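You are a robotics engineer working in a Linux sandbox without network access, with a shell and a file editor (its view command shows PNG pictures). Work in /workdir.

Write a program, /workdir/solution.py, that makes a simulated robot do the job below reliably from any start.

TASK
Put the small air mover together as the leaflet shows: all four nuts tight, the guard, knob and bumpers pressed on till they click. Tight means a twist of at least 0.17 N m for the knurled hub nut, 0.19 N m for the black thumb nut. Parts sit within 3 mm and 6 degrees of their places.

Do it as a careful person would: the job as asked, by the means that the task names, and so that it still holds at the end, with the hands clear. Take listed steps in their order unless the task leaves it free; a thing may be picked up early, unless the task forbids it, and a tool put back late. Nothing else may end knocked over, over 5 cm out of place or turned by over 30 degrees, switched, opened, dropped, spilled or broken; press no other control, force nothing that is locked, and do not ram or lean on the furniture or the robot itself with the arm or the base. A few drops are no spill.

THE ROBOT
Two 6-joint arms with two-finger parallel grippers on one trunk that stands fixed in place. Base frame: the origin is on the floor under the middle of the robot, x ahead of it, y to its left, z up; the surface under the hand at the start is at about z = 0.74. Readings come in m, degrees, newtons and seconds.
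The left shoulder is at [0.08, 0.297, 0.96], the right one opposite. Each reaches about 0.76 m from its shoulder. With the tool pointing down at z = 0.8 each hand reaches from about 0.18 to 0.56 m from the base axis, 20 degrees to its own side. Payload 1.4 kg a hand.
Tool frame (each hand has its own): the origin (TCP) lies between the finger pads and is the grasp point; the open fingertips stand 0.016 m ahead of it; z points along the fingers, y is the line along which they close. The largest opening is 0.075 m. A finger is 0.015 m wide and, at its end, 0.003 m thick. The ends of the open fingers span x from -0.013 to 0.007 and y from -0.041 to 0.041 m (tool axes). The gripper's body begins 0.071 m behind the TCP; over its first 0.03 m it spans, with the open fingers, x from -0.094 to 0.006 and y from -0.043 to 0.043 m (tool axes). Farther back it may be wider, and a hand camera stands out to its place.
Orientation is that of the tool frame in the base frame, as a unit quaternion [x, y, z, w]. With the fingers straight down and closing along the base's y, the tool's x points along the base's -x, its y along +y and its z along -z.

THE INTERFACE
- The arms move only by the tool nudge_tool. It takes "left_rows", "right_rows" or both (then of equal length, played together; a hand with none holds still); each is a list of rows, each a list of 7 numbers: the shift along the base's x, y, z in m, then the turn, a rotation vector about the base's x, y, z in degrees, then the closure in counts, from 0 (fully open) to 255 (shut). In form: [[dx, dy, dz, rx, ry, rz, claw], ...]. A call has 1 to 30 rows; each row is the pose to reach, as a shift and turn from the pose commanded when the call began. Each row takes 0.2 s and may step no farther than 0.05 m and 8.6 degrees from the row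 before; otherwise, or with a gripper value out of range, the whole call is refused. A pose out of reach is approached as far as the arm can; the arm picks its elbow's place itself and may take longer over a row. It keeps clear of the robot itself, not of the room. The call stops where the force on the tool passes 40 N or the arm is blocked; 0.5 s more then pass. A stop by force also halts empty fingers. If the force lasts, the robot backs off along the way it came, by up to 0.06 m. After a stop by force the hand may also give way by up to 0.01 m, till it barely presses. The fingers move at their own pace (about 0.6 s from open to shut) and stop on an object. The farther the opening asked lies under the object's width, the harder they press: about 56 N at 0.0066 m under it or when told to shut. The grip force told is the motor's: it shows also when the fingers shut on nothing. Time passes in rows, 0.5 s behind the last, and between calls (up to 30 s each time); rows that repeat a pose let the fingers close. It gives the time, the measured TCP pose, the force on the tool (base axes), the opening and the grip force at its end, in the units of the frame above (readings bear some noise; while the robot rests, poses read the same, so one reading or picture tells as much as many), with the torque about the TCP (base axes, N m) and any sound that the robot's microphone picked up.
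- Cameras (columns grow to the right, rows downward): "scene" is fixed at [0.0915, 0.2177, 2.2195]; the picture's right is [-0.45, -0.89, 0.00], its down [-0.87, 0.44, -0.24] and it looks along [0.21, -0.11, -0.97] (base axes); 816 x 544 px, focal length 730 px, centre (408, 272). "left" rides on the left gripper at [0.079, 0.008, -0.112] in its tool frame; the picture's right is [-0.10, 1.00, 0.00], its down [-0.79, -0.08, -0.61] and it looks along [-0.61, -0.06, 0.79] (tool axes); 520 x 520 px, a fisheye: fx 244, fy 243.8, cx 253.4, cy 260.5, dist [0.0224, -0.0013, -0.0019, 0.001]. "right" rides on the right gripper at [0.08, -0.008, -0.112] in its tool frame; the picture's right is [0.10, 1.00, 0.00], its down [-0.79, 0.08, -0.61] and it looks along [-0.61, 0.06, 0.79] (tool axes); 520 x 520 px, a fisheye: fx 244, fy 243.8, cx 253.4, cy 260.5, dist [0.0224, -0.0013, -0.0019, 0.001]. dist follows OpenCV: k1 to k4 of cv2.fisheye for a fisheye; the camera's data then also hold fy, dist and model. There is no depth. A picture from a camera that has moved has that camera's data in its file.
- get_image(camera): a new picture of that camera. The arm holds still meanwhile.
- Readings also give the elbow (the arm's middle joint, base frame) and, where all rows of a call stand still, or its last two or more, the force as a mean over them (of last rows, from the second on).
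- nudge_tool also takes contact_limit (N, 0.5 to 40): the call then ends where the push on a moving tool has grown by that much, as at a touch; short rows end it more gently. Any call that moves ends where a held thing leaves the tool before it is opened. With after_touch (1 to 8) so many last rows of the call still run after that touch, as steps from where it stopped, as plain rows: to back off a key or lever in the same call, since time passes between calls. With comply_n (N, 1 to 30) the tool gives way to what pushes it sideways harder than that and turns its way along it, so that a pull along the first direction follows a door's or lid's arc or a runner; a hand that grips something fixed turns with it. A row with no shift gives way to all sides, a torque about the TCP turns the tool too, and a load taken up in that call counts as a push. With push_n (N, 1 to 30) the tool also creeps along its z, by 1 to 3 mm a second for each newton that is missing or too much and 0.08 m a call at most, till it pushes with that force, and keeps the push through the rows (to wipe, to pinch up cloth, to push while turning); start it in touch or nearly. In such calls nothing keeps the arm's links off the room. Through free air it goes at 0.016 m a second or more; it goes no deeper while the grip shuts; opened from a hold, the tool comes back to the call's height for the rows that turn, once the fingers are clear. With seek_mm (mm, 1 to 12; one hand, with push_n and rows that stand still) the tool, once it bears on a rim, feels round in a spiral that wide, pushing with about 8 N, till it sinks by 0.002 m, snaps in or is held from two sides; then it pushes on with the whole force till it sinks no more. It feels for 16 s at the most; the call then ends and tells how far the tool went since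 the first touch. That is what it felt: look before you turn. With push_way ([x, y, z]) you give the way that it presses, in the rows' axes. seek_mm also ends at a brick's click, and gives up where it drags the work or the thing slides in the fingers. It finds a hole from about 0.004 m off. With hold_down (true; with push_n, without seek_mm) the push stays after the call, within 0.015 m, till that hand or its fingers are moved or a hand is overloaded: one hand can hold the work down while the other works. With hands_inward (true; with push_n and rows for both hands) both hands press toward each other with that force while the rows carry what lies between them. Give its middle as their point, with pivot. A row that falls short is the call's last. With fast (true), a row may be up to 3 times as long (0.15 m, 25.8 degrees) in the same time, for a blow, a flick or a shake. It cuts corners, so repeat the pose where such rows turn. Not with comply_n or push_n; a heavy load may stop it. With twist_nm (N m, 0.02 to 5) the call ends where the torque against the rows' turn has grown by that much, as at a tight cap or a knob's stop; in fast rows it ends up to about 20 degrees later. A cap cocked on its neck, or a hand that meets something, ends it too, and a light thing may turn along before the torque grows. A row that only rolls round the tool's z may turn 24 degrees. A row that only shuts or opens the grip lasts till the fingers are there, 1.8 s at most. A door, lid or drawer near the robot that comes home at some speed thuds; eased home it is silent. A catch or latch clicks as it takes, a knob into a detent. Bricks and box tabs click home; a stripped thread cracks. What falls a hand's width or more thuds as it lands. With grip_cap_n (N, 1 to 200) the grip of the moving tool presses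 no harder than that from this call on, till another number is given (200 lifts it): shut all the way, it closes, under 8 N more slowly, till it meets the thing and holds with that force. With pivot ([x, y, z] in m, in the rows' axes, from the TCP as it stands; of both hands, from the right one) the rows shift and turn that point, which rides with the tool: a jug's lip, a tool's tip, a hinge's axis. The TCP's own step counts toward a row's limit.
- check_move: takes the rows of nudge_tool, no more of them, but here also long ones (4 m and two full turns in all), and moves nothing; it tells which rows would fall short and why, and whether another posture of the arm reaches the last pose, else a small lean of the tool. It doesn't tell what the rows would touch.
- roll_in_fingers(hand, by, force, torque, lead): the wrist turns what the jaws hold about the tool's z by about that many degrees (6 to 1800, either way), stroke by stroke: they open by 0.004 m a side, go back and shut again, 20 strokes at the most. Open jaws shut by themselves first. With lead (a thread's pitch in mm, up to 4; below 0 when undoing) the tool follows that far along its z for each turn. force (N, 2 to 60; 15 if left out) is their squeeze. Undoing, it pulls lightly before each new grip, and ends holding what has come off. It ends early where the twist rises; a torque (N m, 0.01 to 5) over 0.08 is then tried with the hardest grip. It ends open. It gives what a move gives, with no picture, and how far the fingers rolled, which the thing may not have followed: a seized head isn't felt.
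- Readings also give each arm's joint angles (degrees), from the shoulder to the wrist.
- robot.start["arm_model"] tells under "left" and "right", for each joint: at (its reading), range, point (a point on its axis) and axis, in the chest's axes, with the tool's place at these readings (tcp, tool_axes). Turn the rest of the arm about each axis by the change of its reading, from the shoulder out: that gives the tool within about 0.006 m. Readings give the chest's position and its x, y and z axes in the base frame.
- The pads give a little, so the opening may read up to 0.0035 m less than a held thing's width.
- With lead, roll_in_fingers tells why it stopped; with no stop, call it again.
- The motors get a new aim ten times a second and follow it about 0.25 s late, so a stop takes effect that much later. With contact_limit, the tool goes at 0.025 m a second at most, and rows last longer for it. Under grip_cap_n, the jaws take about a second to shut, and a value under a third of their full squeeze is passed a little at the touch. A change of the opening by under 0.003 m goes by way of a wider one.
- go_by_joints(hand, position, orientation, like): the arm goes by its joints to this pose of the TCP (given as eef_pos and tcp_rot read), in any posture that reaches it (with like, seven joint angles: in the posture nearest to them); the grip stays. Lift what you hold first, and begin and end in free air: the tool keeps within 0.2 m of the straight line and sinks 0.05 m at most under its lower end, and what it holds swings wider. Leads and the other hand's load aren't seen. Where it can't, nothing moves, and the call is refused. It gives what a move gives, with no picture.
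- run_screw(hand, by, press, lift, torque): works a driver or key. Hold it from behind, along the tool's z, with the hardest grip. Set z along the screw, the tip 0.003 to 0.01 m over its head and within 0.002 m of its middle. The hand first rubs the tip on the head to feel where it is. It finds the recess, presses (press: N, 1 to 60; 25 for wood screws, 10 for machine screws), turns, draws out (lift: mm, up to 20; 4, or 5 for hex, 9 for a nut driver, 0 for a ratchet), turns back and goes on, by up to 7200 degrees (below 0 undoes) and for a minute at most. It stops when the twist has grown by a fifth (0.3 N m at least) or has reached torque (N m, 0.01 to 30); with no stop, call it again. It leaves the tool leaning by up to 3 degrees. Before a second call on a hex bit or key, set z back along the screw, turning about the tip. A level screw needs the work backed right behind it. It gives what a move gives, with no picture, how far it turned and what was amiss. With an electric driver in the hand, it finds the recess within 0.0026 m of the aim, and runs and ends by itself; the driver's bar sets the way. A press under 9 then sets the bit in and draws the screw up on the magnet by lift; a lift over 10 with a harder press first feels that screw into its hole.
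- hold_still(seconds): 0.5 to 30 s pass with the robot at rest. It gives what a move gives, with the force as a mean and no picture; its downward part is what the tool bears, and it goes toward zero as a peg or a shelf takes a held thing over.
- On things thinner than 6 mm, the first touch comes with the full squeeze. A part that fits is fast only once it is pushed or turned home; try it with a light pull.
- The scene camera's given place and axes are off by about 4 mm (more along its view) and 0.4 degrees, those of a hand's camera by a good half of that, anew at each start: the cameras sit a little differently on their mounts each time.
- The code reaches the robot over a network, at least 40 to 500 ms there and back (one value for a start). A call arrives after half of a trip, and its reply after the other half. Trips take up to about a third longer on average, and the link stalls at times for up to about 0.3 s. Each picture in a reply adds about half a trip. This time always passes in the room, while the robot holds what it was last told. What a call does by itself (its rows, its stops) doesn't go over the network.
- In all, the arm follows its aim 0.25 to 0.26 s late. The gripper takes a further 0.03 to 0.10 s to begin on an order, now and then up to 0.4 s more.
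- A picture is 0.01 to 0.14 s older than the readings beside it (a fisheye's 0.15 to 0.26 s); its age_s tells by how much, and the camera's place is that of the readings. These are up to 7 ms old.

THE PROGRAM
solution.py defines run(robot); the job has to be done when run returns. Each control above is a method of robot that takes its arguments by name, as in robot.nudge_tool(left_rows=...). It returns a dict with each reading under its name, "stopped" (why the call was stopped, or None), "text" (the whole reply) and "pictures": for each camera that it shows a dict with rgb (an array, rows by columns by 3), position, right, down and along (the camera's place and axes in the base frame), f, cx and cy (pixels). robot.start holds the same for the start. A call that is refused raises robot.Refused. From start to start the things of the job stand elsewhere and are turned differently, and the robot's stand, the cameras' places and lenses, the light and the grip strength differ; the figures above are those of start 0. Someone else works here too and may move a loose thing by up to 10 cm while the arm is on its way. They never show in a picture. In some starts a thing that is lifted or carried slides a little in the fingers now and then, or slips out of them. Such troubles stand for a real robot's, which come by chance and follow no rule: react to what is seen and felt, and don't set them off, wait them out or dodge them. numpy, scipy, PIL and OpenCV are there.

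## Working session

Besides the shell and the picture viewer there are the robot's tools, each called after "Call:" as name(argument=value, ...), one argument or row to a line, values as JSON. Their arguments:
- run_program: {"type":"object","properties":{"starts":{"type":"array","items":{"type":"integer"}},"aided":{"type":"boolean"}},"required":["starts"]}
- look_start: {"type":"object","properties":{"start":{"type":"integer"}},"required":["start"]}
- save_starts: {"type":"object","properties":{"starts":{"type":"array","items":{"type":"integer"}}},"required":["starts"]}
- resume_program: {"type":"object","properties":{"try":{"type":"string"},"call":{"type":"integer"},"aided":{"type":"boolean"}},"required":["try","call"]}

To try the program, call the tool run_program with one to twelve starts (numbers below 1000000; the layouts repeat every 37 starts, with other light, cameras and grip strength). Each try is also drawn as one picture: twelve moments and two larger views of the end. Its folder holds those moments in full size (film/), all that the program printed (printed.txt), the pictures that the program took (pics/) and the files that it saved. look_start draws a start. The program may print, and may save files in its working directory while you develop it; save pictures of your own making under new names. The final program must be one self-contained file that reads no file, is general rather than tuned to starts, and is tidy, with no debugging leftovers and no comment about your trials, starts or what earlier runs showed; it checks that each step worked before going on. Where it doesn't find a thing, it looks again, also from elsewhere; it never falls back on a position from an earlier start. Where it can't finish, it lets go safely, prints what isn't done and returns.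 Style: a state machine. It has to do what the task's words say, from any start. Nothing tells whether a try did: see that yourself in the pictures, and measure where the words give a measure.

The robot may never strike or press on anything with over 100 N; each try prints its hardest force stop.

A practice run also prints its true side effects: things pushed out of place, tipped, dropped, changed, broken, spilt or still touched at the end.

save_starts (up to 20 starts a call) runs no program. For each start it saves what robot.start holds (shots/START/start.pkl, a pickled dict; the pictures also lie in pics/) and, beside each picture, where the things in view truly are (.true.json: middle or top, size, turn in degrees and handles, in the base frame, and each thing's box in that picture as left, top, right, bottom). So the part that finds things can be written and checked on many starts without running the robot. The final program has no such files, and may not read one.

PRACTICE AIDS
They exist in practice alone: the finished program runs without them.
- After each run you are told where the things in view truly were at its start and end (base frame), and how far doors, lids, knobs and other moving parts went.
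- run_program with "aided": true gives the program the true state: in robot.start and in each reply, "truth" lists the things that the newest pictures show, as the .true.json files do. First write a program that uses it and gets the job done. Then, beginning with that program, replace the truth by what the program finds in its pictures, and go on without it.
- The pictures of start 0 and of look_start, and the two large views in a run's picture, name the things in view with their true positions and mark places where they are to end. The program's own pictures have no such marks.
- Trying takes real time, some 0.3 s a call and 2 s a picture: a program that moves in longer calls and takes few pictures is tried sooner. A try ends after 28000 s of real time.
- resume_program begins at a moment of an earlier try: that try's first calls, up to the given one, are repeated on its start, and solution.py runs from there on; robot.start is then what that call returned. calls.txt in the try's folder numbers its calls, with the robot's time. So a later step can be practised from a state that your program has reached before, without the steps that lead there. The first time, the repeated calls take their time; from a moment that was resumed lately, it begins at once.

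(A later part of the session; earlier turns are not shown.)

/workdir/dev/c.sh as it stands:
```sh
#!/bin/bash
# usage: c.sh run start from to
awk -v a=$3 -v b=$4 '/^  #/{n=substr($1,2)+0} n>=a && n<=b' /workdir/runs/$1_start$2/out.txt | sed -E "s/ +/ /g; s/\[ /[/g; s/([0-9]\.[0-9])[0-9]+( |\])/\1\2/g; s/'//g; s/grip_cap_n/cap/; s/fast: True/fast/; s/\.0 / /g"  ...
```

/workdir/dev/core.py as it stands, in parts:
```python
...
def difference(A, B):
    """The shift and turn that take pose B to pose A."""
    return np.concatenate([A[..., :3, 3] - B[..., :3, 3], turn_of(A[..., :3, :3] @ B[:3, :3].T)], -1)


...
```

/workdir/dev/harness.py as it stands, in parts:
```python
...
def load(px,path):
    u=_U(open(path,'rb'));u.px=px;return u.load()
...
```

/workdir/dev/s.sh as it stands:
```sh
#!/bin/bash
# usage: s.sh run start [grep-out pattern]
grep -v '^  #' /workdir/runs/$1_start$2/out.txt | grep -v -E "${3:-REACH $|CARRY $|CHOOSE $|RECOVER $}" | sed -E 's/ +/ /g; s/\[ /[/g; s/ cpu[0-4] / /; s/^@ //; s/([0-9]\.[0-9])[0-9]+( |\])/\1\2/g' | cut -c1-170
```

```bash
cd /workdir/dev; cat > t31.py <<'E'
import pickle,numpy as np,sys
import core as C
D=pickle.load(open('/workdir/tmp/fr.pkl','rb'))
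f=lambda v,p=1:' '.join(f'{x:{p+4}.{p}f}' for x in v)
for d in D:
    if d['f']==sys.argv[1] and int(sys.argv[2])<=d['n']<=int(sys.argv[3]):
        e=C.difference(d['aim'],d['T'])
        print(d['n'],f"{len(d['qa']):2d} t{d['t']:.1f}",'q',f(np.degrees(d['q'][2:]),0),'e',f(e[:3]*1e3),'|',f(np.degrees(e[3:])),'F',f(d['w'][:3],0),'Mz',d['w'][5],f"g{d['gap']*1e3:.1f}",' '.join(k[:4] for k,v in d['opt'].items() if v),'STOP' if d['stop'] else '')
E
grep -h SCREW ../runs/015_start*/out.txt | cut -c1-120; python t31.py 015_start8 168 206; python t31.py 015_start8 250 264
```

```text
@ 90-154 t181+140 cpu6 nut SCREW turned 2184 z -5.9 m0.65 TRUE [101.5  -9.3  92. ] yaw -32 tilt 0
@ 309-317 t608+19 cpu1 nut SCREW BAD turned 128 z -0.4 m0.84 TRUE [-65.5  76.7  98. ] yaw -127 tilt 0
@ 73-134 t143+140 cpu6 nut SCREW turned 2280 z -6.8 m0.60 TRUE [101.77  -9.68  92.  ] yaw 74 tilt 0
@ 211-219 t399+18 cpu1 nut SCREW BAD turned 129 z -0.4 m0.84 TRUE [-65.5  77.7  98. ] yaw 36 tilt 0
@ 223-388 t422+341 cpu12 nut SCREW turned 3906 z -7.0 m0.71 TRUE [-65.59  77.72  92.  ] yaw 67 tilt 0
@ 110-170 t277+146 cpu6 nut SCREW turned 2188 z -6.1 m0.67 TRUE [101.44  -8.78  92.  ] yaw -112 tilt 0
@ 82-117 t191+102 cpu3 nut SCREW BAD turned 1385 z -3.8 m0.70 TRUE [101.24  -8.92  94.  ] yaw 129 tilt 0
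@ 121-123 t299+4 cpu1 nut SCREW turned 1385 z -3.9 m0.66 TRUE [102.03  -9.52  94.  ] yaw 125 tilt 0
@ 123-152 t303+71 cpu3 nut SCREW turned 2376 z -6.7 m0.64 TRUE [102.26  -9.91  92.  ] yaw -66 tilt 0
@ 217-225 t495+21 cpu1 nut SCREW BAD turned 118 z -0.3 m0.84 TRUE [-65.3   78.18  98.  ] yaw 80 tilt 0
@ 229-306 t521+176 cpu4 nut SCREW BAD turned 2123 z -5.9 m0.85 TRUE [-64.3  78.2  94. ] yaw -137 tilt 0
@ 167-198 t386+84 cpu5 nut SCREW BAD turned 1189 z -3.2 m0.67 TRUE [101.5  -9.3  95. ] yaw 134 tilt 0
@ 202-204 t473+4 cpu1 nut SCREW turned 1189 z -3.1 m0.67 TRUE [101.5  -9.3  95. ] yaw 135 tilt 0
@ 204-225 t477+44 cpu2 nut SCREW BAD turned 1862 z -5.2 m0.64 TRUE [101.24  -8.92  93.  ] yaw 174 tilt 0
@ 229-263 t525+60 cpu4 nut SCREW turned 2368 z -5.8 m0.60 TRUE [101.68  -9.74  92.  ] yaw -178 tilt 0
@ 167-205 t318+78 cpu3 hub nut SCREW BAD turned 1108 z -3.2 m0.64 TRUE [-0.5 -0.3 76. ] yaw -45 tilt 0
@ 209-264 t400+110 cpu5 hub nut SCREW turned 2530 z -7.0 m0.77 TRUE [-0.5 -0.3 72. ] yaw -170 tilt 0
168 16 t323.1 q   41   74   17   68 e  10.8   5.8  13.6 |   3.5  -1.3   0.5 F   10    4    1 Mz -0.06 g37.6  
170  4 t325.7 q   50   67   17   68 e  12.2   5.5  12.4 |   3.2  -1.3   0.6 F    9    3   -0 Mz -0.02 g37.6  
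171  1 t327.5 q   50   67   17   69 e   9.0   4.2  11.4 |   3.0  -0.4   0.2 F   10    3    1 Mz -0.13 g22.9 grip 
172 10 t330.7 q   44   71  -20  -72 e   8.6  -0.4  10.1 |  -3.2  -1.5  -0.6 F   -8   -6   -1 Mz 0.05 g21.8 twis fast 
173  1 t331.8 q   44   72  -21  -73 e   8.5   1.5  10.0 |  -2.7  -1.5  -0.4 F   -4   -2   -2 Mz 0.07 g37.8  
174 10 t334.4 q   55   62   16   68 e   6.5   3.2   8.3 |   3.0   0.3   0.9 F   -5   -1    1 Mz -0.03 g37.8 fast 
175  1 t336.3 q   55   62   17   69 e   5.1   2.1   8.5 |   2.7   0.7   0.0 F   -6   -2    1 Mz 0.02 g22.2 grip 
176 10 t338.9 q   45   71  -20  -72 e   5.6  -1.7   7.2 |  -3.6  -1.1  -1.2 F   -8   -5    0 Mz 0.02 g22.0 twis fast 
177  1 t339.9 q   45   72  -20  -73 e   8.0   1.2   7.5 |  -2.9  -1.4  -0.4 F   -8   -5   -0 Mz 0.06 g37.8  
178 10 t342.8 q   59   59   16   67 e   7.4   2.0   8.4 |   2.9   0.2   1.1 F   -4   -1    0 Mz -0.05 g37.8 fast 
179  1 t344.6 q   59   59   16   68 e   3.3   1.6   7.3 |   2.5   1.0   0.0 F    1    0    2 Mz -0.02 g23.1 grip 
180 10 t347.3 q   47   70  -20  -72 e   4.2  -3.3   6.4 |  -3.8  -0.2  -1.3 F   -7   -3    1 Mz 0.06 g22.6 twis fast 
181  1 t348.3 q   46   71  -21  -73 e   8.4   0.6   7.9 |  -2.9  -1.2  -0.6 F   -8   -5   -0 Mz 0.03 g37.6  
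182 10 t351.0 q   57   61   16   67 e   6.8   3.1   7.6 |   3.0   0.2   1.1 F   -8   -3   -0 Mz -0.04 g37.6 fast 
184  1 t353.9 q   57   60   16   68 e   4.7   2.2   7.7 |   2.7   0.9   0.2 F   -4   -2    1 Mz -0.03 g22.8 grip 
185 10 t356.6 q   47   70  -20  -72 e   4.5  -3.8   7.0 |  -4.0  -0.4  -1.1 F   -7   -3    1 Mz 0.06 g22.8 twis fast 
186  1 t357.4 q   47   71  -21  -73 e   8.4   0.1   7.9 |  -2.9  -1.1  -0.5 F   -7   -4   -1 Mz 0.0 g38.1  
187 10 t360.1 q   57   61   16   67 e   6.8   2.0   7.6 |   3.0   0.1   1.0 F   -9   -3   -0 Mz -0.05 g38.1 fast 
188  1 t361.9 q   57   60   16   68 e   4.8   1.0   7.9 |   2.7   0.8   0.1 F   -1   -1    1 Mz -0.03 g23.5 grip 
189 10 t364.5 q   47   70  -20  -73 e   5.5  -3.3   7.3 |  -4.1  -0.4  -1.1 F   -6   -3    2 Mz 0.07 g23.5 twis fast 
190  1 t365.6 q   46   72  -21  -73 e   7.8   0.4   8.0 |  -2.9  -1.1  -0.5 F   -9   -5    0 Mz 0.02 g38.2  
191 10 t368.2 q   56   62   17   67 e   6.5   3.7   8.1 |   2.8   0.2   1.0 F   -9   -3    0 Mz -0.07 g38.2 fast 
192  1 t370.0 q   55   62   17   68 e   5.8   2.6   8.0 |   2.8   0.2   0.1 F   -9   -4    0 Mz -0.05 g23.5 grip 
193 10 t372.7 q   45   71  -20  -72 e   7.1  -3.5   7.2 |  -3.8  -1.0  -1.4 F   -8   -3    1 Mz 0.09 g23.5 twis fast 
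194  1 t373.8 q   45   72  -21  -73 e   8.4   0.1   8.7 |  -2.9  -1.2  -0.4 F   -9   -4   -0 Mz 0.03 g38.3  
195 10 t376.4 q   57   60   16   67 e   7.0   3.3   8.8 |   2.9   0.1   1.0 F    2    1    1 Mz -0.05 g38.3 fast 
197  1 t379.4 q   57   60   17   68 e   4.9   3.2   9.0 |   2.5   0.6   0.3 F    8    3    3 Mz -0.06 g23.2 grip 
198 10 t382.1 q   47   70  -19  -72 e   6.4  -6.0   8.1 |  -4.8  -0.9  -1.2 F   -7   -2   -0 Mz 0.06 g22.0 twis fast 
199  1 t383.3 q   47   71  -21  -73 e   8.2   0.7   7.7 |  -2.9  -1.2  -0.3 F  -10   -4   -0 Mz 0.01 g38.1  
200 10 t385.9 q   58   60   17   68 e   6.3   3.4   7.8 |   2.8   0.2   1.1 F   -8   -2   -0 Mz -0.06 g38.1 fast 
201  1 t387.9 q   58   60   17   69 e   5.1   3.2   8.2 |   2.7   0.4   0.1 F   -7   -2   -0 Mz -0.04 g22.3 grip 
202 10 t390.6 q   46   71  -20  -72 e   8.2  -7.3   7.4 |  -4.9  -1.3  -1.3 F   -8   -2    2 Mz 0.13 g22.1 twis fast 
203  1 t391.6 q   46   72  -22  -73 e   7.7   0.6   7.5 |  -2.9  -1.0  -0.3 F   -3   -2    1 Mz 0.03 g38.1  
204 10 t394.3 q   60   58   17   68 e   6.8   3.0   8.2 |   2.7   0.3   1.0 F   -3   -1    2 Mz -0.09 g38.1 fast 
205  1 t396.3 q   60   59   17   69 e   7.0   5.5   8.4 |   3.1   0.2   0.4 F    5   -0    6 Mz -0.02 g18.7 grip 
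206  1 t397.1 q   60   59   17   69 e   7.1   5.4   8.4 |   3.1   0.2   0.4 F    7   -0    5 Mz -0.02 g18.7  
250  7 t485.6 q   42   74   18   84 e  -2.6  -0.7  -2.5 |   0.0   0.7  -4.1 F   -9   -3   -1 Mz -0.06 g38.1 fast 
252  1 t487.8 q   42   75   18   84 e  -1.5  -1.0  -2.6 |   0.1   0.5  -4.8 F   -2   -0    2 Mz -0.01 g21.2 grip 
253 26 t493.7 q   66   45    4   16 e  -3.5  -2.9  -3.0 |  -0.9   1.0  -7.1 F    1    0    5 Mz 0.27 g22.0 twis 
254  1 t494.7 q   66   45    3   14 e  -2.1  -1.8  -1.5 |  -0.6   0.7  -5.6 F    0    0    1 Mz 0.02 g37.6  
255  6 t496.6 q   46   70   17   77 e  -2.1  -0.3  -0.9 |  -0.1   0.6  -4.1 F  -10   -2    0 Mz -0.06 g37.6 fast 
256  1 t498.4 q   45   71   17   78 e  -2.5  -1.2  -1.0 |  -0.1   0.4  -4.7 F   -9   -2   -0 Mz -0.02 g23.3 grip 
257 11 t501.3 q   66   45   -3   -2 e  -3.2  -0.1   1.8 |  -1.5  -2.0 -75.5 F    7    3    2 Mz -0.1 g23.3 twis fast STOP
258  1 t502.3 q   66   45   -2    0 e   1.0   0.3   1.6 |   0.1  -0.3  -2.6 F    6    4   -2 Mz -0.07 g38.1  
259  6 t504.2 q   40   75   19   82 e  -2.9  -2.0  -1.8 |  -0.3   0.1  -2.3 F   -7   -2    0 Mz -0.03 g38.1 fast 
260  1 t505.6 q   40   76   19   83 e  -2.1  -1.3  -1.2 |  -0.2  -0.1  -3.0 F  -10   -3   -0 Mz -0.01 g22.6 grip 
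261 26 t507.1 q   44   73   19   82 e  -4.0  -1.0  -4.0 |  -1.6  -1.7 -72.2 F  -10   -3   -3 Mz -0.04 g23.0 twis STOP
262  1 t508.5 q   44   73   19   82 e   0.5   0.1   0.4 |   0.1   0.0  -0.6 F    4    3    1 Mz -0.01 g37.9  
263  6 t510.3 q   34   81   19   82 e  -1.0  -0.9  -0.8 |   0.0   0.2  -0.6 F   -6   -2   -1 Mz 0.0 g37.9  
```

```bash
cd /workdir/dev; for s in 5 14; do echo == $s; ./s.sh 015 $s 'REACH $|CARRY $|CHOOSE $|RECOVER $|GRASP gap|SCREW|INSERT miss' | cut -c1-130; done; ./s.sh 015 4 'xx' | grep -i -E "screw:|arrange|survey"; grep -h "left the tool" ../runs/015*/out.txt | cut -c1-300; ./c.sh 015 0 238 246 200
```

```text
== 5
/workdir/runs/015_start5 True
0-37 t0+89 cpu38 mount SURVEY unseen [] bounds [0.2 -0.5 0.8 0.5]
37-37 t89+0 upper ARRANGE 
37-37 t89+0 upper CHOOSE upper l20 cost 0.3 from [0.4 0.3] to seat dyaw -0
46-50 t107+5 upper ALIGN miss [2.7 0.5 21.4] skew [0.2 0.5] m0.00/0
50-58 t112+21 cpu9 upper SEARCH 
59-72 t139+18 cpu8 upper ALIGN miss [2.2 0.3 22.7] skew [1.1 0.2] m0.00/0
upper, insert: the part does not enter its seat
72-75 t157+11 upper INSERT BAD miss [2.4 0.7 17.0] skew [1.8 0.9] m0.00/0
77-84 t173+11 cpu6 upper ALIGN miss [-0.7 1.5 21.2] skew [0.4 -0.3] m0.00/0
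upper, insert: the part does not go down on its seat
84-89 t184+8 upper INSERT BAD miss [0.5 0.6 8.7] skew [5. -0.7] m0.73/375
91-98 t199+10 cpu6 upper ALIGN miss [-0.1 1.6 20.8 ] skew [1.3 -0.4] m0.69/346
103-107 t219+7 upper RELEASE miss [0.9 0.3 0. ] skew [0.1 -0.4] m0.00/0 TRUE [0.3 1. 44. ] yaw 0 tilt 0
107-109 t226+5 nut SEARCH 
109-109 t230+0 nut CHOOSE nut l30 cost 3.3 from [0.4 0.1] to seat dyaw -90
117-147 t252+82 cpu37 nut SEARCH 
148-158 t340+15 cpu9 nut ALIGN miss [-0.2 -0.0 11.6] skew [0.1 0. ] m0.69/35
163-167 t379+6 nut RELEASE miss [0.2 -0.6 0. ] skew [0.1 0. ] m0.80/50 TRUE [101.5 -9.3 98. ] yaw -101 tilt 0
nut, screw: the jaws did not shut on the nut
nut, screw: the jaws did not shut on the nut
263-263 t585+0 bumper CHOOSE bumper r20 cost 4.6 from [0.2 0.0] to seat dyaw -94
271-278 t601+8 bumper ALIGN miss [0.8 -0.9 16.0] skew [0.5 0. ] m0.72/20
286-290 t620+4 bumper RELEASE miss [-0.0 -0.1 0. ] skew [0.2 0. ] m0.78/22 TRUE [-266.9 171.9 0. ] yaw 83 tilt 0
LIMIT
Not done: guard, nut, bumper, nut, bumper
290-291 t624+5 bumper FINISH 
END calls 291 real 1362 cpu 174
== 14
/workdir/runs/015_start14 True
0-22 t0+69 cpu29 mount SURVEY unseen [] bounds [0.2 -0.6 0.8 0.4 ]
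22-22 t69+0 upper ARRANGE lower r20 cost 0.8 from [0.4 -0.0] to [0.4 -0.0] dyaw 45
29-35 t88+12 upper DRAG off [5.4 2.7] -1 seen True m0.74
35-35 t100+0 upper ARRANGE 
35-35 t100+0 upper CHOOSE upper l38 cost 6.2 from [0.7 0.2] to [0.5 0.2] dyaw -77
45-47 t127+4 upper ALIGN miss [1.2 -0.7 13.8] skew [0.7 -1.3] m0.69/283
48-52 t133+5 upper RELEASE miss [-0.9 -0.0 -0.0] skew [0.0 -0.4] m0.74/410 TRUE [-168.8 319.0 0. ] yaw 166 tilt 0
52-52 t138+0 upper CHOOSE upper l20 cost 1.0 from [0.5 0.2] to seat dyaw -166
60-64 t159+6 upper ALIGN miss [-1.1 1.2 16.9] skew [0.2 -0.3] m0.74/460
67-71 t170+8 upper RELEASE miss [-0.0 -0.3 0. ] skew [0.0 -0.4] m0.00/0 TRUE [0.7 -0.1 44. ] yaw 0 tilt 0
71-74 t177+13 nut SEARCH 
74-74 t190+0 nut CHOOSE nut r52 cost 13.7 from [0.6 -0.1 ] to [0.5 -0.2] dyaw 0
82-84 t216+6 nut ALIGN miss [-0.2 -1.9 9.0] skew [0.5 0. ] m0.81/27
85-89 t223+4 nut RELEASE miss [2.3 -0.0 0. ] skew [0. 0.] m0.84/51 TRUE [213.5 9.4 0. ] yaw -106 tilt 0
89-91 t227+8 cpu5 nut SEARCH 
91-91 t235+0 nut CHOOSE nut r10 cost 0.9 from [0.5 -0.2] to seat dyaw 3
99-103 t258+6 cpu5 nut ALIGN miss [-0.7 -0.1 11.3] skew [0.1 0. ] m0.75/40
106-110 t269+7 nut RELEASE miss [-0.4 -0.1 0. ] skew [0.1 0. ] m0.79/45 TRUE [100.7 -9.5 98. ] yaw -92 tilt 0
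170-170 t423+0 bumper CHOOSE bumper l52 cost 11.9 from [0.6 -0.0] to [0.3 0.1] dyaw -0
180-182 t453+4 bumper ALIGN miss [2.0 5.4 9.3] skew [0.7 0. ] m0.66/13
183-187 t459+5 bumper RELEASE miss [1.8 -1.6 0.0] skew [0.0 0. ] m0.76/37 TRUE [-320.5 179.0 0. ] yaw -71 tilt 0
187-187 t464+0 bumper CHOOSE bumper l38 cost 8.1 from [0.6 0.0] to seat dyaw -46
196-200 t481+5 bumper ALIGN miss [-0.0 -0.4 13.9] skew [0.9 0. ] m0.63/18
bumper, insert: the part does not click home
200-209 t486+14 bumper INSERT BAD miss [1.3 1.8 -4.7] skew [1.9 0. ] m0.63/18
211-213 t505+3 bumper ALIGN miss [-2.6 2.6 4.2] skew [1.1 0. ] m0.69/18
214-218 t510+5 bumper RELEASE miss [2.0 -3.4 -0.0] skew [0. 0.] m0.82/29 TRUE [-320.5 179.0 0. ] yaw -71 tilt 0
218-218 t514+0 bumper CHOOSE bumper l30 cost 5.9 from [0.5 0.0] to seat dyaw -47
226-233 t529+9 bumper ALIGN miss [1.5 -0.8 14.5] skew [0.9 0. ] m0.75/23
236-240 t545+6 bumper RELEASE miss [-0.0 0.1 0. ] skew [0.1 0. ] m0.78/24 TRUE [-320.5 179.0 0. ] yaw -71 tilt 0
240-240 t551+0 guard CHOOSE guard r10 cost 0.1 from [0.4 -0.5] to seat dyaw -46
250-254 t573+6 guard ALIGN miss [1.7 -0.4 10.7] skew [0.3 0. ] m0.59/117
255-259 t583+4 guard RELEASE miss [-0.4 -0.0 0. ] skew [0.0 0. ] m0.66/110 TRUE [0.8 -0.6 99. ] yaw -56 tilt 0
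259-259 t587+0 nut CHOOSE nut r0 cost 2.0 from [0.3 0.0] to seat dyaw -46
267-271 t608+6 nut ALIGN miss [-0.4 -0.6 9.3] skew [0.7 0. ] m0.59/36
274-278 t618+6 nut RELEASE miss [-0.2 1.0 0. ] skew [0.2 0. ] m0.77/46 TRUE [-66.2 78.1 98. ] yaw -35 tilt 0
LIMIT
Not done: nut (not tight), bumper, nut, bumper
278-279 t624+6 nut FINISH 
END calls 279 real 1186 cpu 123
0-22 t0+61 cpu20 mount SURVEY unseen [] bounds [0.2 -0.6 0.7 0.4]
22-22 t61+0 upper ARRANGE 
nut, screw: the jaws did not shut on the nut
nut, screw: the jaws did not shut on the nut
nut, screw: the jaws did not shut on the nut
  #243 t506 r 19r [ 89.04 471.22 106.6 ] 59d c201.0  -> [ 499.5 -273.9  888.7] F[ 6.1 -1.  -0.3] Mz0.03 g16.0/0 STOP stopped in row 9 (right hand): the held thing left the tool; the commanded pose is now the measured one stopped in row 9 (right hand): the held thing left the tool; the commanded pose
  #259 t502 r 11r [-6.43  7.69 -4.27] 130d c255.0 {'twist_nm': 0.15, 'fast': np.True_} -> [473.9  -9.5 855.7] F[-5.8 -3.5 -0.7] Mz0.0 g2.5/0 STOP stopped in row 6 (right hand): the held thing left the tool; the commanded pose is now the measured one stopped in row 6 (right hand): the held thing left
  #281 t548 r 11r [-5.86  6.74 -4.67] 130d c255.0 {'twist_nm': 0.15, 'fast': np.True_} -> [472.4  -8.8 855.6] F[-2.2 -1.7 -0.2] Mz0.01 g0.0/38 STOP stopped in row 6 (right hand): the held thing left the tool; the commanded pose is now the measured one stopped in row 6 (right hand): the held thing le
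  #320 t632 r 11r [ 1.15  2.29 -5.06] 133d c255.0 {'twist_nm': 0.15, 'fast': np.True_} -> [497.1 -20.3 856. ] F[-5.9 -3.1 -0.1] Mz-0.05 g12.5/0 STOP stopped in row 4 (right hand): the held thing left the tool; the commanded pose is now the measured one stopped in row 4 (right hand): the held thing l
  #359 t713 r 11r [ 3.57  4.83 -5.34] 133d c255.0 {'twist_nm': 0.15, 'fast': np.True_} -> [508.5 -25.7 856.7] F[-3.6 -2.7  0.3] Mz-0.04 g12.9/0 STOP stopped in row 4 (right hand): the held thing left the tool; the commanded pose is now the measured one stopped in row 4 (right hand): the held thing l
  #255 t576 r 11r [-3.38  1.86 -1.3 ] 170d c255.0 {'twist_nm': 0.15, 'fast': np.True_} -> [ 398.3 -126.6  854.2] F[ 3.4  1.2 -0.4] Mz-0.03 g8.1/0 STOP stopped in row 5 (right hand): the held thing left the tool; the commanded pose is now the measured one stopped in row 5 (right hand): the held thing
 #238 t499 r 5r [0.6 -0.3 -16.0] 0d c126 -> [381.4 -419.2 777.1] F[-0.5 -0.9 2. ] Mz0 g38.0/0 
 #239 look r fin0.83/36 low0.77/19 upp0.85/6 gua0.67/136 gri0.78/14
 #240 t501 r 2r [-2.2 -0.9 -0.6] 0d c126 -> [380. -420.5 776. ] F[-0.4 1.5 2.4] Mz0 g38.0/0 
 #241 t502 r 1r [0. 0. 0.] 0d c201 {cap: 200} -> [380.9 -420.7 776.5] F[-3.2 2.3 1.6] Mz0 g24.5/48 
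 #242 t503 r 4r [0. 0. 25.] 0d c201 -> [381.5 -421. 799.2] F[0.1 -0.2 -3.9] Mz-0 g24.5/48 
@ 236-242 t496+7 cpu0 guard GRASP gap 24.5
 #243 t506 r 19r [89 471.2 106.6 ] 59d c201 -> [499.5 -273.9 888.7] F[6.1 -1. -0.3] Mz0 g16.0/0 STOP stopped in row 9 (right hand): the held thing left the tool; the commanded pose is now the measured
guard, carry: the right arm was stopped on its way
@ 242-243 t503+3 cpu0 guard CARRY BAD 
 #244 t507 r 1r [0. 0. 0.] 0d c201 -> [501.9 -274.5 889.7] F[4.9 0.2 -0.5] Mz-0 g16.0/0 
 #245 t508 r 1r [0. 0. 0.] 0d c156 {cap: 200} -> [501.7 -275.1 889.7] F[3.6 -0.2 0.7] Mz0 g28.9/0 
 #246 t510 r 7r [0. 0. 40.] 0d c156 -> [504.3 -273.2 929.3] F[1.1 0.1 -3. ] Mz-0 g28.9/0 
```

```bash
cd /workdir; wc -l src/*.py dev/harness.py; cat src/a_base.py src/d_arm.py
```

```text
  145 src/a_base.py
  244 src/b_shapes.py
  261 src/c_vision.py
  169 src/d_arm.py
  122 src/e_find.py
  214 src/f_world.py
  292 src/g_plan.py
  404 src/h_states.py
  132 dev/harness.py
 1983 total
"""Assembles the small air mover with two arms and their hand cameras.

Every part has a simple solid model. The models' edges are fitted to the hand cameras' pictures, and one
Kalman filter keeps the poses of the parts together with the errors of the arms and the camera mounts.
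A state machine works through the leaflet: find a part, pick it, line it up, set it in, fasten and check it.
Lengths are in metres and angles in radians, except in the part models (mm) and where degrees are named.
"""
import collections
import contextlib
import enum
import functools
import itertools
from dataclasses import dataclass

import cv2
import numpy as np
from scipy import linalg, ndimage
from scipy.spatial.transform import Rotation

MM = 1e-3
DEG = np.pi / 180
TABLE = 0.74
UP = np.array([0.0, 0.0, 1.0])


# ---------------------------------------------------------------- poses

def turn(vector):
    return cv2.Rodrigues(np.asarray(vector, float))[0]


def turn_of(matrix):
    return Rotation.from_matrix(matrix).as_rotvec()


def about(axis, angle):
    """Rotation matrices about the x, y or z axis (0, 1, 2)."""
    c, s = np.cos(angle), np.sin(angle)
    i, j = (axis + 1) % 3, (axis + 2) % 3
    R = np.zeros(np.shape(angle) + (3, 3))
    R[..., axis, axis] = 1
    R[..., i, i], R[..., i, j], R[..., j, i], R[..., j, j] = c, -s, s, c
    return R


def frame(R, p):
    T = np.zeros(np.broadcast_shapes(np.shape(R)[:-2], np.shape(p)[:-1]) + (4, 4))
    T[..., :3, :3], T[..., :3, 3], T[..., 3, 3] = R, p, 1
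    return T


def upright(x, y, z, yaw=0.0):
    return frame(about(2, yaw), [x, y, z])


def inverse(T):
    return np.linalg.inv(T)


def shifted(T, offset):
    return frame(T[..., :3, :3], T[..., :3, 3] + offset)


def carried(T, points):
    """Points given in the frame (or frames) T, in the outer frame."""
    return points @ np.swapaxes(T[..., :3, :3], -1, -2) + T[..., None, :3, 3]


def yaw_of(T):
    return np.arctan2(T[1, 0], T[0, 0])


def wrapped(angle, period=2 * np.pi):
    return (angle + period / 2) % period - period / 2


def norm(v):
    return np.linalg.norm(v, axis=-1)


def difference(A, B):
    """The shift and turn that take pose B to pose A."""
    return np.concatenate([A[..., :3, 3] - B[..., :3, 3], turn_of(A[..., :3, :3] @ B[:3, :3].T)], -1)


def nudged(T, step):
    return frame(turn(step[..., 3:]) @ T[:3, :3], T[:3, 3] + step[..., :3])


def lever(arm):
    """Takes a small shift and turn at one point to those at a point this far from it."""
    M = np.eye(6)
    M[:3, 3:] = np.cross(arm, np.eye(3))
    return M


def both(R):
    return np.kron(np.eye(2), R)


# ---------------------------------------------------------------- the arm's joints

DOWN = np.diag([-1.0, 1.0, -1.0])
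WRIST = np.array([-0.044, 0.0, -0.1663])
UPPER_ARM, FOREARM, FOREARM_RISE, WRIST_LINK = 0.264, 0.245, 0.06, 0.074
JOINT_LOW = np.array([-140, -80, 34, -84, -80, -114]) * DEG
JOINT_HIGH = np.array([140, 112, 165, 85, 80, 114]) * DEG


def pointing(heading, tilt):
    """The tool's orientation: jaws level, fingers leaning from straight down toward the heading."""
    return about(2, heading) @ about(1, -np.asarray(tilt)) @ DOWN


def tool_at(root, q):
    """The tool's pose for the joints: swing, shoulder, elbow, wrist pitch, wrist lean and roll."""
    swing, a, elbow, wrist, lean, roll = np.moveaxis(q, -1, 0)
    b = a + elbow - np.pi / 2
    c = b + wrist - np.pi / 2
    out = 0.02 + UPPER_ARM * np.sin(a) + FOREARM * np.cos(b) + FOREARM_RISE * np.sin(b) - WRIST_LINK * np.sin(c)
    high = UPPER_ARM * np.cos(a) - FOREARM * np.sin(b) + FOREARM_RISE * np.cos(b) - WRIST_LINK * np.cos(c)
    R = about(2, swing) @ about(1, c) @ about(0, lean) @ about(2, roll) @ DOWN
    return frame(R, root + np.stack([out * np.cos(swing), out * np.sin(swing), high], -1) - R @ WRIST)


def joints_for(root, T):
    """The joints for a tool pose; out of reach, the elbow comes out straight."""
    x, y, z = np.moveaxis(T[..., :3, 3] + T[..., :3, :3] @ WRIST - root, -1, 0)
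    swing = np.arctan2(y, x)
    M = about(2, -swing) @ T[..., :3, :3] @ DOWN
    pitch = np.arctan2(M[..., 0, 2], M[..., 2, 2])
    out = np.hypot(x, y) - 0.02 + WRIST_LINK * np.sin(pitch)
    high = z + WRIST_LINK * np.cos(pitch)
    fore = np.hypot(FOREARM, FOREARM_RISE)
    bend = np.arccos(np.clip((out ** 2 + high ** 2 - UPPER_ARM ** 2 - fore ** 2) / (2 * UPPER_ARM * fore), -1, 1))
    shoulder = np.arctan2(out, high) - np.arctan2(fore * np.sin(bend), UPPER_ARM + fore * np.cos(bend))
    elbow = bend + np.arctan2(FOREARM_RISE, FOREARM)
    return np.stack([swing, shoulder, elbow, pitch + np.pi - shoulder - elbow,
                     -np.arcsin(np.clip(M[..., 1, 2], -1, 1)), np.arctan2(M[..., 1, 0], M[..., 1, 1])], -1)


def joint_room(q):
    return np.minimum(q - JOINT_LOW, JOINT_HIGH - q).min(-1)


# ---------------------------------------------------------------- the arms

class Trouble(Exception):
    """A step did not work out; the message says how."""


class Arm:
    """One arm: its readings, the correction from them to the true pose, and its moves.

    Error states: six joint offsets, three sags, a shift of the whole arm, and a drift that changes as it moves.
    """

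    DRIFT = spread(0.9, 0.22)
    LAG = np.array([0.1, 0.4, 0.3, 0.65, 0.55, 0.65]) * DEG
    OPENING = 0.075

    def __init__(self, robot, belief, name):
        self.robot, self.belief, self.name = robot, belief, name
        self.side = 1 if name == 'left' else -1
        self.root = np.array([0.06, 0.3 * self.side, 0.96])
        self.parent, self.slot, self.held, self.reply = None, None, None, robot.start
        self.errors = np.zeros(18)
        self.read = self.aim = self.told_pose()
        self.pose, self.claw, self.clicks, self.grey = self.read, 0, 0, np.full(3, 150.0)
        mixing = np.eye(18)
        mixing[9:12, :6] = -self.jacobian()[:3]
        sizes = np.r_[np.array([0.6, 0.9, 0.9, 3, 2, 1.5, 0.7, 0.7, 0.7]) * DEG, [6 * MM] * 3]
        belief.add(self, mixing @ np.diag(np.r_[sizes ** 2, np.diag(self.DRIFT)]) @ mixing.T)
        self.mount = inverse(self.read) @ Picture(robot.start['pictures'][name]).told
        self.camera = belief.add(Body('camera', None, self, self.mount), spread(2.2, 0.3))
        self.fingers = belief.add(Body('fingers', None, self, np.eye(4)), spread(0.1, 0.05))

    def told(self, key):
        return np.array(self.reply[f'{self.name}_{key}'])

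    def told_pose(self):
        return frame(Rotation.from_quat(self.told('tcp_rot')).as_matrix(), self.told('eef_pos'))

    @property
    def gap(self):
        return float(self.told('finger_gap'))

    @staticmethod
    def sag(q):
        """How the three sags enter the joints."""
        M = np.zeros(q.shape + (3,))
        total = np.cumsum(q[..., 1:4], -1)
        M[..., 1, 0], M[..., 2, 1], M[..., 3, 2] = np.moveaxis(np.sin(total), -1, 0)
        return M

    def offsets(self, q):
        return self.errors[:6] + self.sag(q) @ self.errors[6:9]

    def true_at(self, q):
        T = tool_at(self.root, q + self.offsets(q))
        return frame(turn(self.errors[15:]) @ T[..., :3, :3], T[..., :3, 3] + self.errors[9:12] + self.errors[12:15])

    def joints(self, pose):
        """The joint readings at which the tool truly has this pose."""
        T = frame(turn(-self.errors[15:]) @ pose[..., :3, :3], pose[..., :3, 3] - self.errors[9:12] - self.errors[12:15])
        q = joints_for(self.root, T)
        return q - self.offsets(q - self.offsets(q))

    def reading_for(self, pose):
        return tool_at(self.root, self.joints(pose))

    def jacobian(self):
        q = joints_for(self.root, self.read)
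        q = q + self.offsets(q)
        return difference(tool_at(self.root, q + 1e-5 * np.eye(6)), tool_at(self.root, q)).T / 1e-5

    def sensitivity(self):
        J = self.jacobian()
        return np.hstack([J, J @ self.sag(joints_for(self.root, self.read)), np.eye(6, 3), np.eye(6)])

    def correct(self, step):
        self.errors = self.errors + step
        self.pose = self.true_at(joints_for(self.root, self.read))

    def update(self, read):
        """Takes a new reading; the farther the arm went, the less is known of its drift."""
        step = difference(read, self.read)
        kept = np.exp(-(norm(step[:3]) + 0.15 * norm(step[3:])) / 0.12)
        drift = slice(self.slot.start + 12, self.slot.stop)
        self.belief.P[drift] *= kept
        self.belief.P[:, drift] *= kept
        self.belief.P[drift, drift] += (1 - kept ** 2) * self.DRIFT
        self.read = read
        self.correct(np.r_[np.zeros(12), (kept - 1) * self.errors[12:]])

    def call(self, control, **arguments):
        self.reply = getattr(self.robot, control)(**arguments)
        self.update(self.told_pose())
        self.clicks += 'snap' in self.reply['text'] or 'click' in self.reply['text']
        return self.reply

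    def picture(self):
        picture = Picture(self.robot.get_image(camera=self.name)['pictures'][self.name])
        self.update(picture.told @ inverse(self.mount))
        self.fingers.shape = gripper_shape(self.gap)
        picture.pose = self.camera.pose
        return picture

    def play(self, aims, rest=0, **options):
        """Runs through these commanded poses, one a row. Returns why it was stopped, if it was."""
        aims = list(aims) + [aims[-1]] * rest
        for first in range(0, len(aims), 30):
            part = np.array(aims[first:first + 30])
            rows = np.c_[difference(part, self.aim) / np.repeat([1, DEG], 3), np.full(len(part), self.claw)]
            reply = self.call('nudge_tool', **{f'{self.name}_rows': rows.tolist()}, **options)
            self.aim = self.read if reply['stopped'] or 'push_n' in options else part[-1]
            if reply['stopped']:
                return reply['stopped']
        return None

    def relax(self):
        """In free air the joints trail their command by no more than their friction allows."""
        q = joints_for(self.root, self.read)
        self.aim = tool_at(self.root, q + np.clip(joints_for(self.root, self.aim) - q, -self.LAG, self.LAG))

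    def paced(self, aims, speed):
        """Rows along these commanded poses, at most so many metres a row, eased at both ends."""
        aims = [self.aim] + list(aims)
        steps = np.array([difference(b, a) for a, b in zip(aims, aims[1:])])
        rows = np.maximum(norm(steps[:, :3]) / speed, norm(steps[:, 3:]) / min(7 * DEG, 4 * speed)) + 1e-6
        ends = np.r_[0, np.cumsum(rows)]
        count = int(np.ceil(ends[-1]))
        pace = np.ones(1) if ends[-1] < 0.5 else np.r_[0.5, np.ones(count - 1), 0.5]
        marks = np.interp(np.cumsum(pace) / pace.sum() * ends[-1], ends, np.arange(len(aims)))
        index = np.minimum(marks.astype(int), len(steps) - 1)
        return [nudged(aims[k], steps[k] * (mark - k)) for k, mark in zip(index, marks)]

    def move(self, *poses, speed=0.03, rest=0, **options):
        """Goes through these true poses in straight lines."""
        return self.play(self.paced([self.reading_for(p) for p in poses], speed), rest, **options)

    def shift(self, offset, speed=0.02, rest=0, **options):
        return self.play(self.paced([shifted(self.aim, offset)], speed), rest, **options)

    def toward(self, pose):
        """The command that makes up the shift and the turn that are missing to this true pose."""
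        return nudged(self.aim, difference(self.reading_for(pose), self.read))

    def steer(self, pose, speed=0.008, rest=1, **options):
        """Makes up the shift that is missing to this true pose; small turns would only upset the wrist."""
        return self.shift(pose[:3, 3] - self.pose[:3, 3], speed, rest, **options)

    def open_to(self, gap):
        self.claw = int(np.clip(round(255 * (1 - gap / self.OPENING)), 0, 255))

    def grip(self, gap, **options):
        self.open_to(gap)
        self.play([self.aim], **options)

    def post(self, swing, reach, height, tilt, heading):
        """A pose over the table; a hand that holds something keeps its tilt."""
        x, y = self.root[:2] + polar(reach, swing * self.side)
        tilt = np.arccos(min(-self.pose[2, 2], 1)) if self.held else tilt * DEG
        return frame(pointing((swing + heading) * self.side * DEG, tilt), [x, y, height])

    def outline(self, gap=None):
        """Points on the hand and on what it holds, in the tool's frame."""
        points = gripper_points(max(self.gap, self.OPENING * (1 - self.claw / 255)) if gap is None else gap)
        if self.held is None:
            return points
        own = self.held.shape.points
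        return np.r_[points, carried(self.held.local, own[::1 + len(own) // 300])]
```

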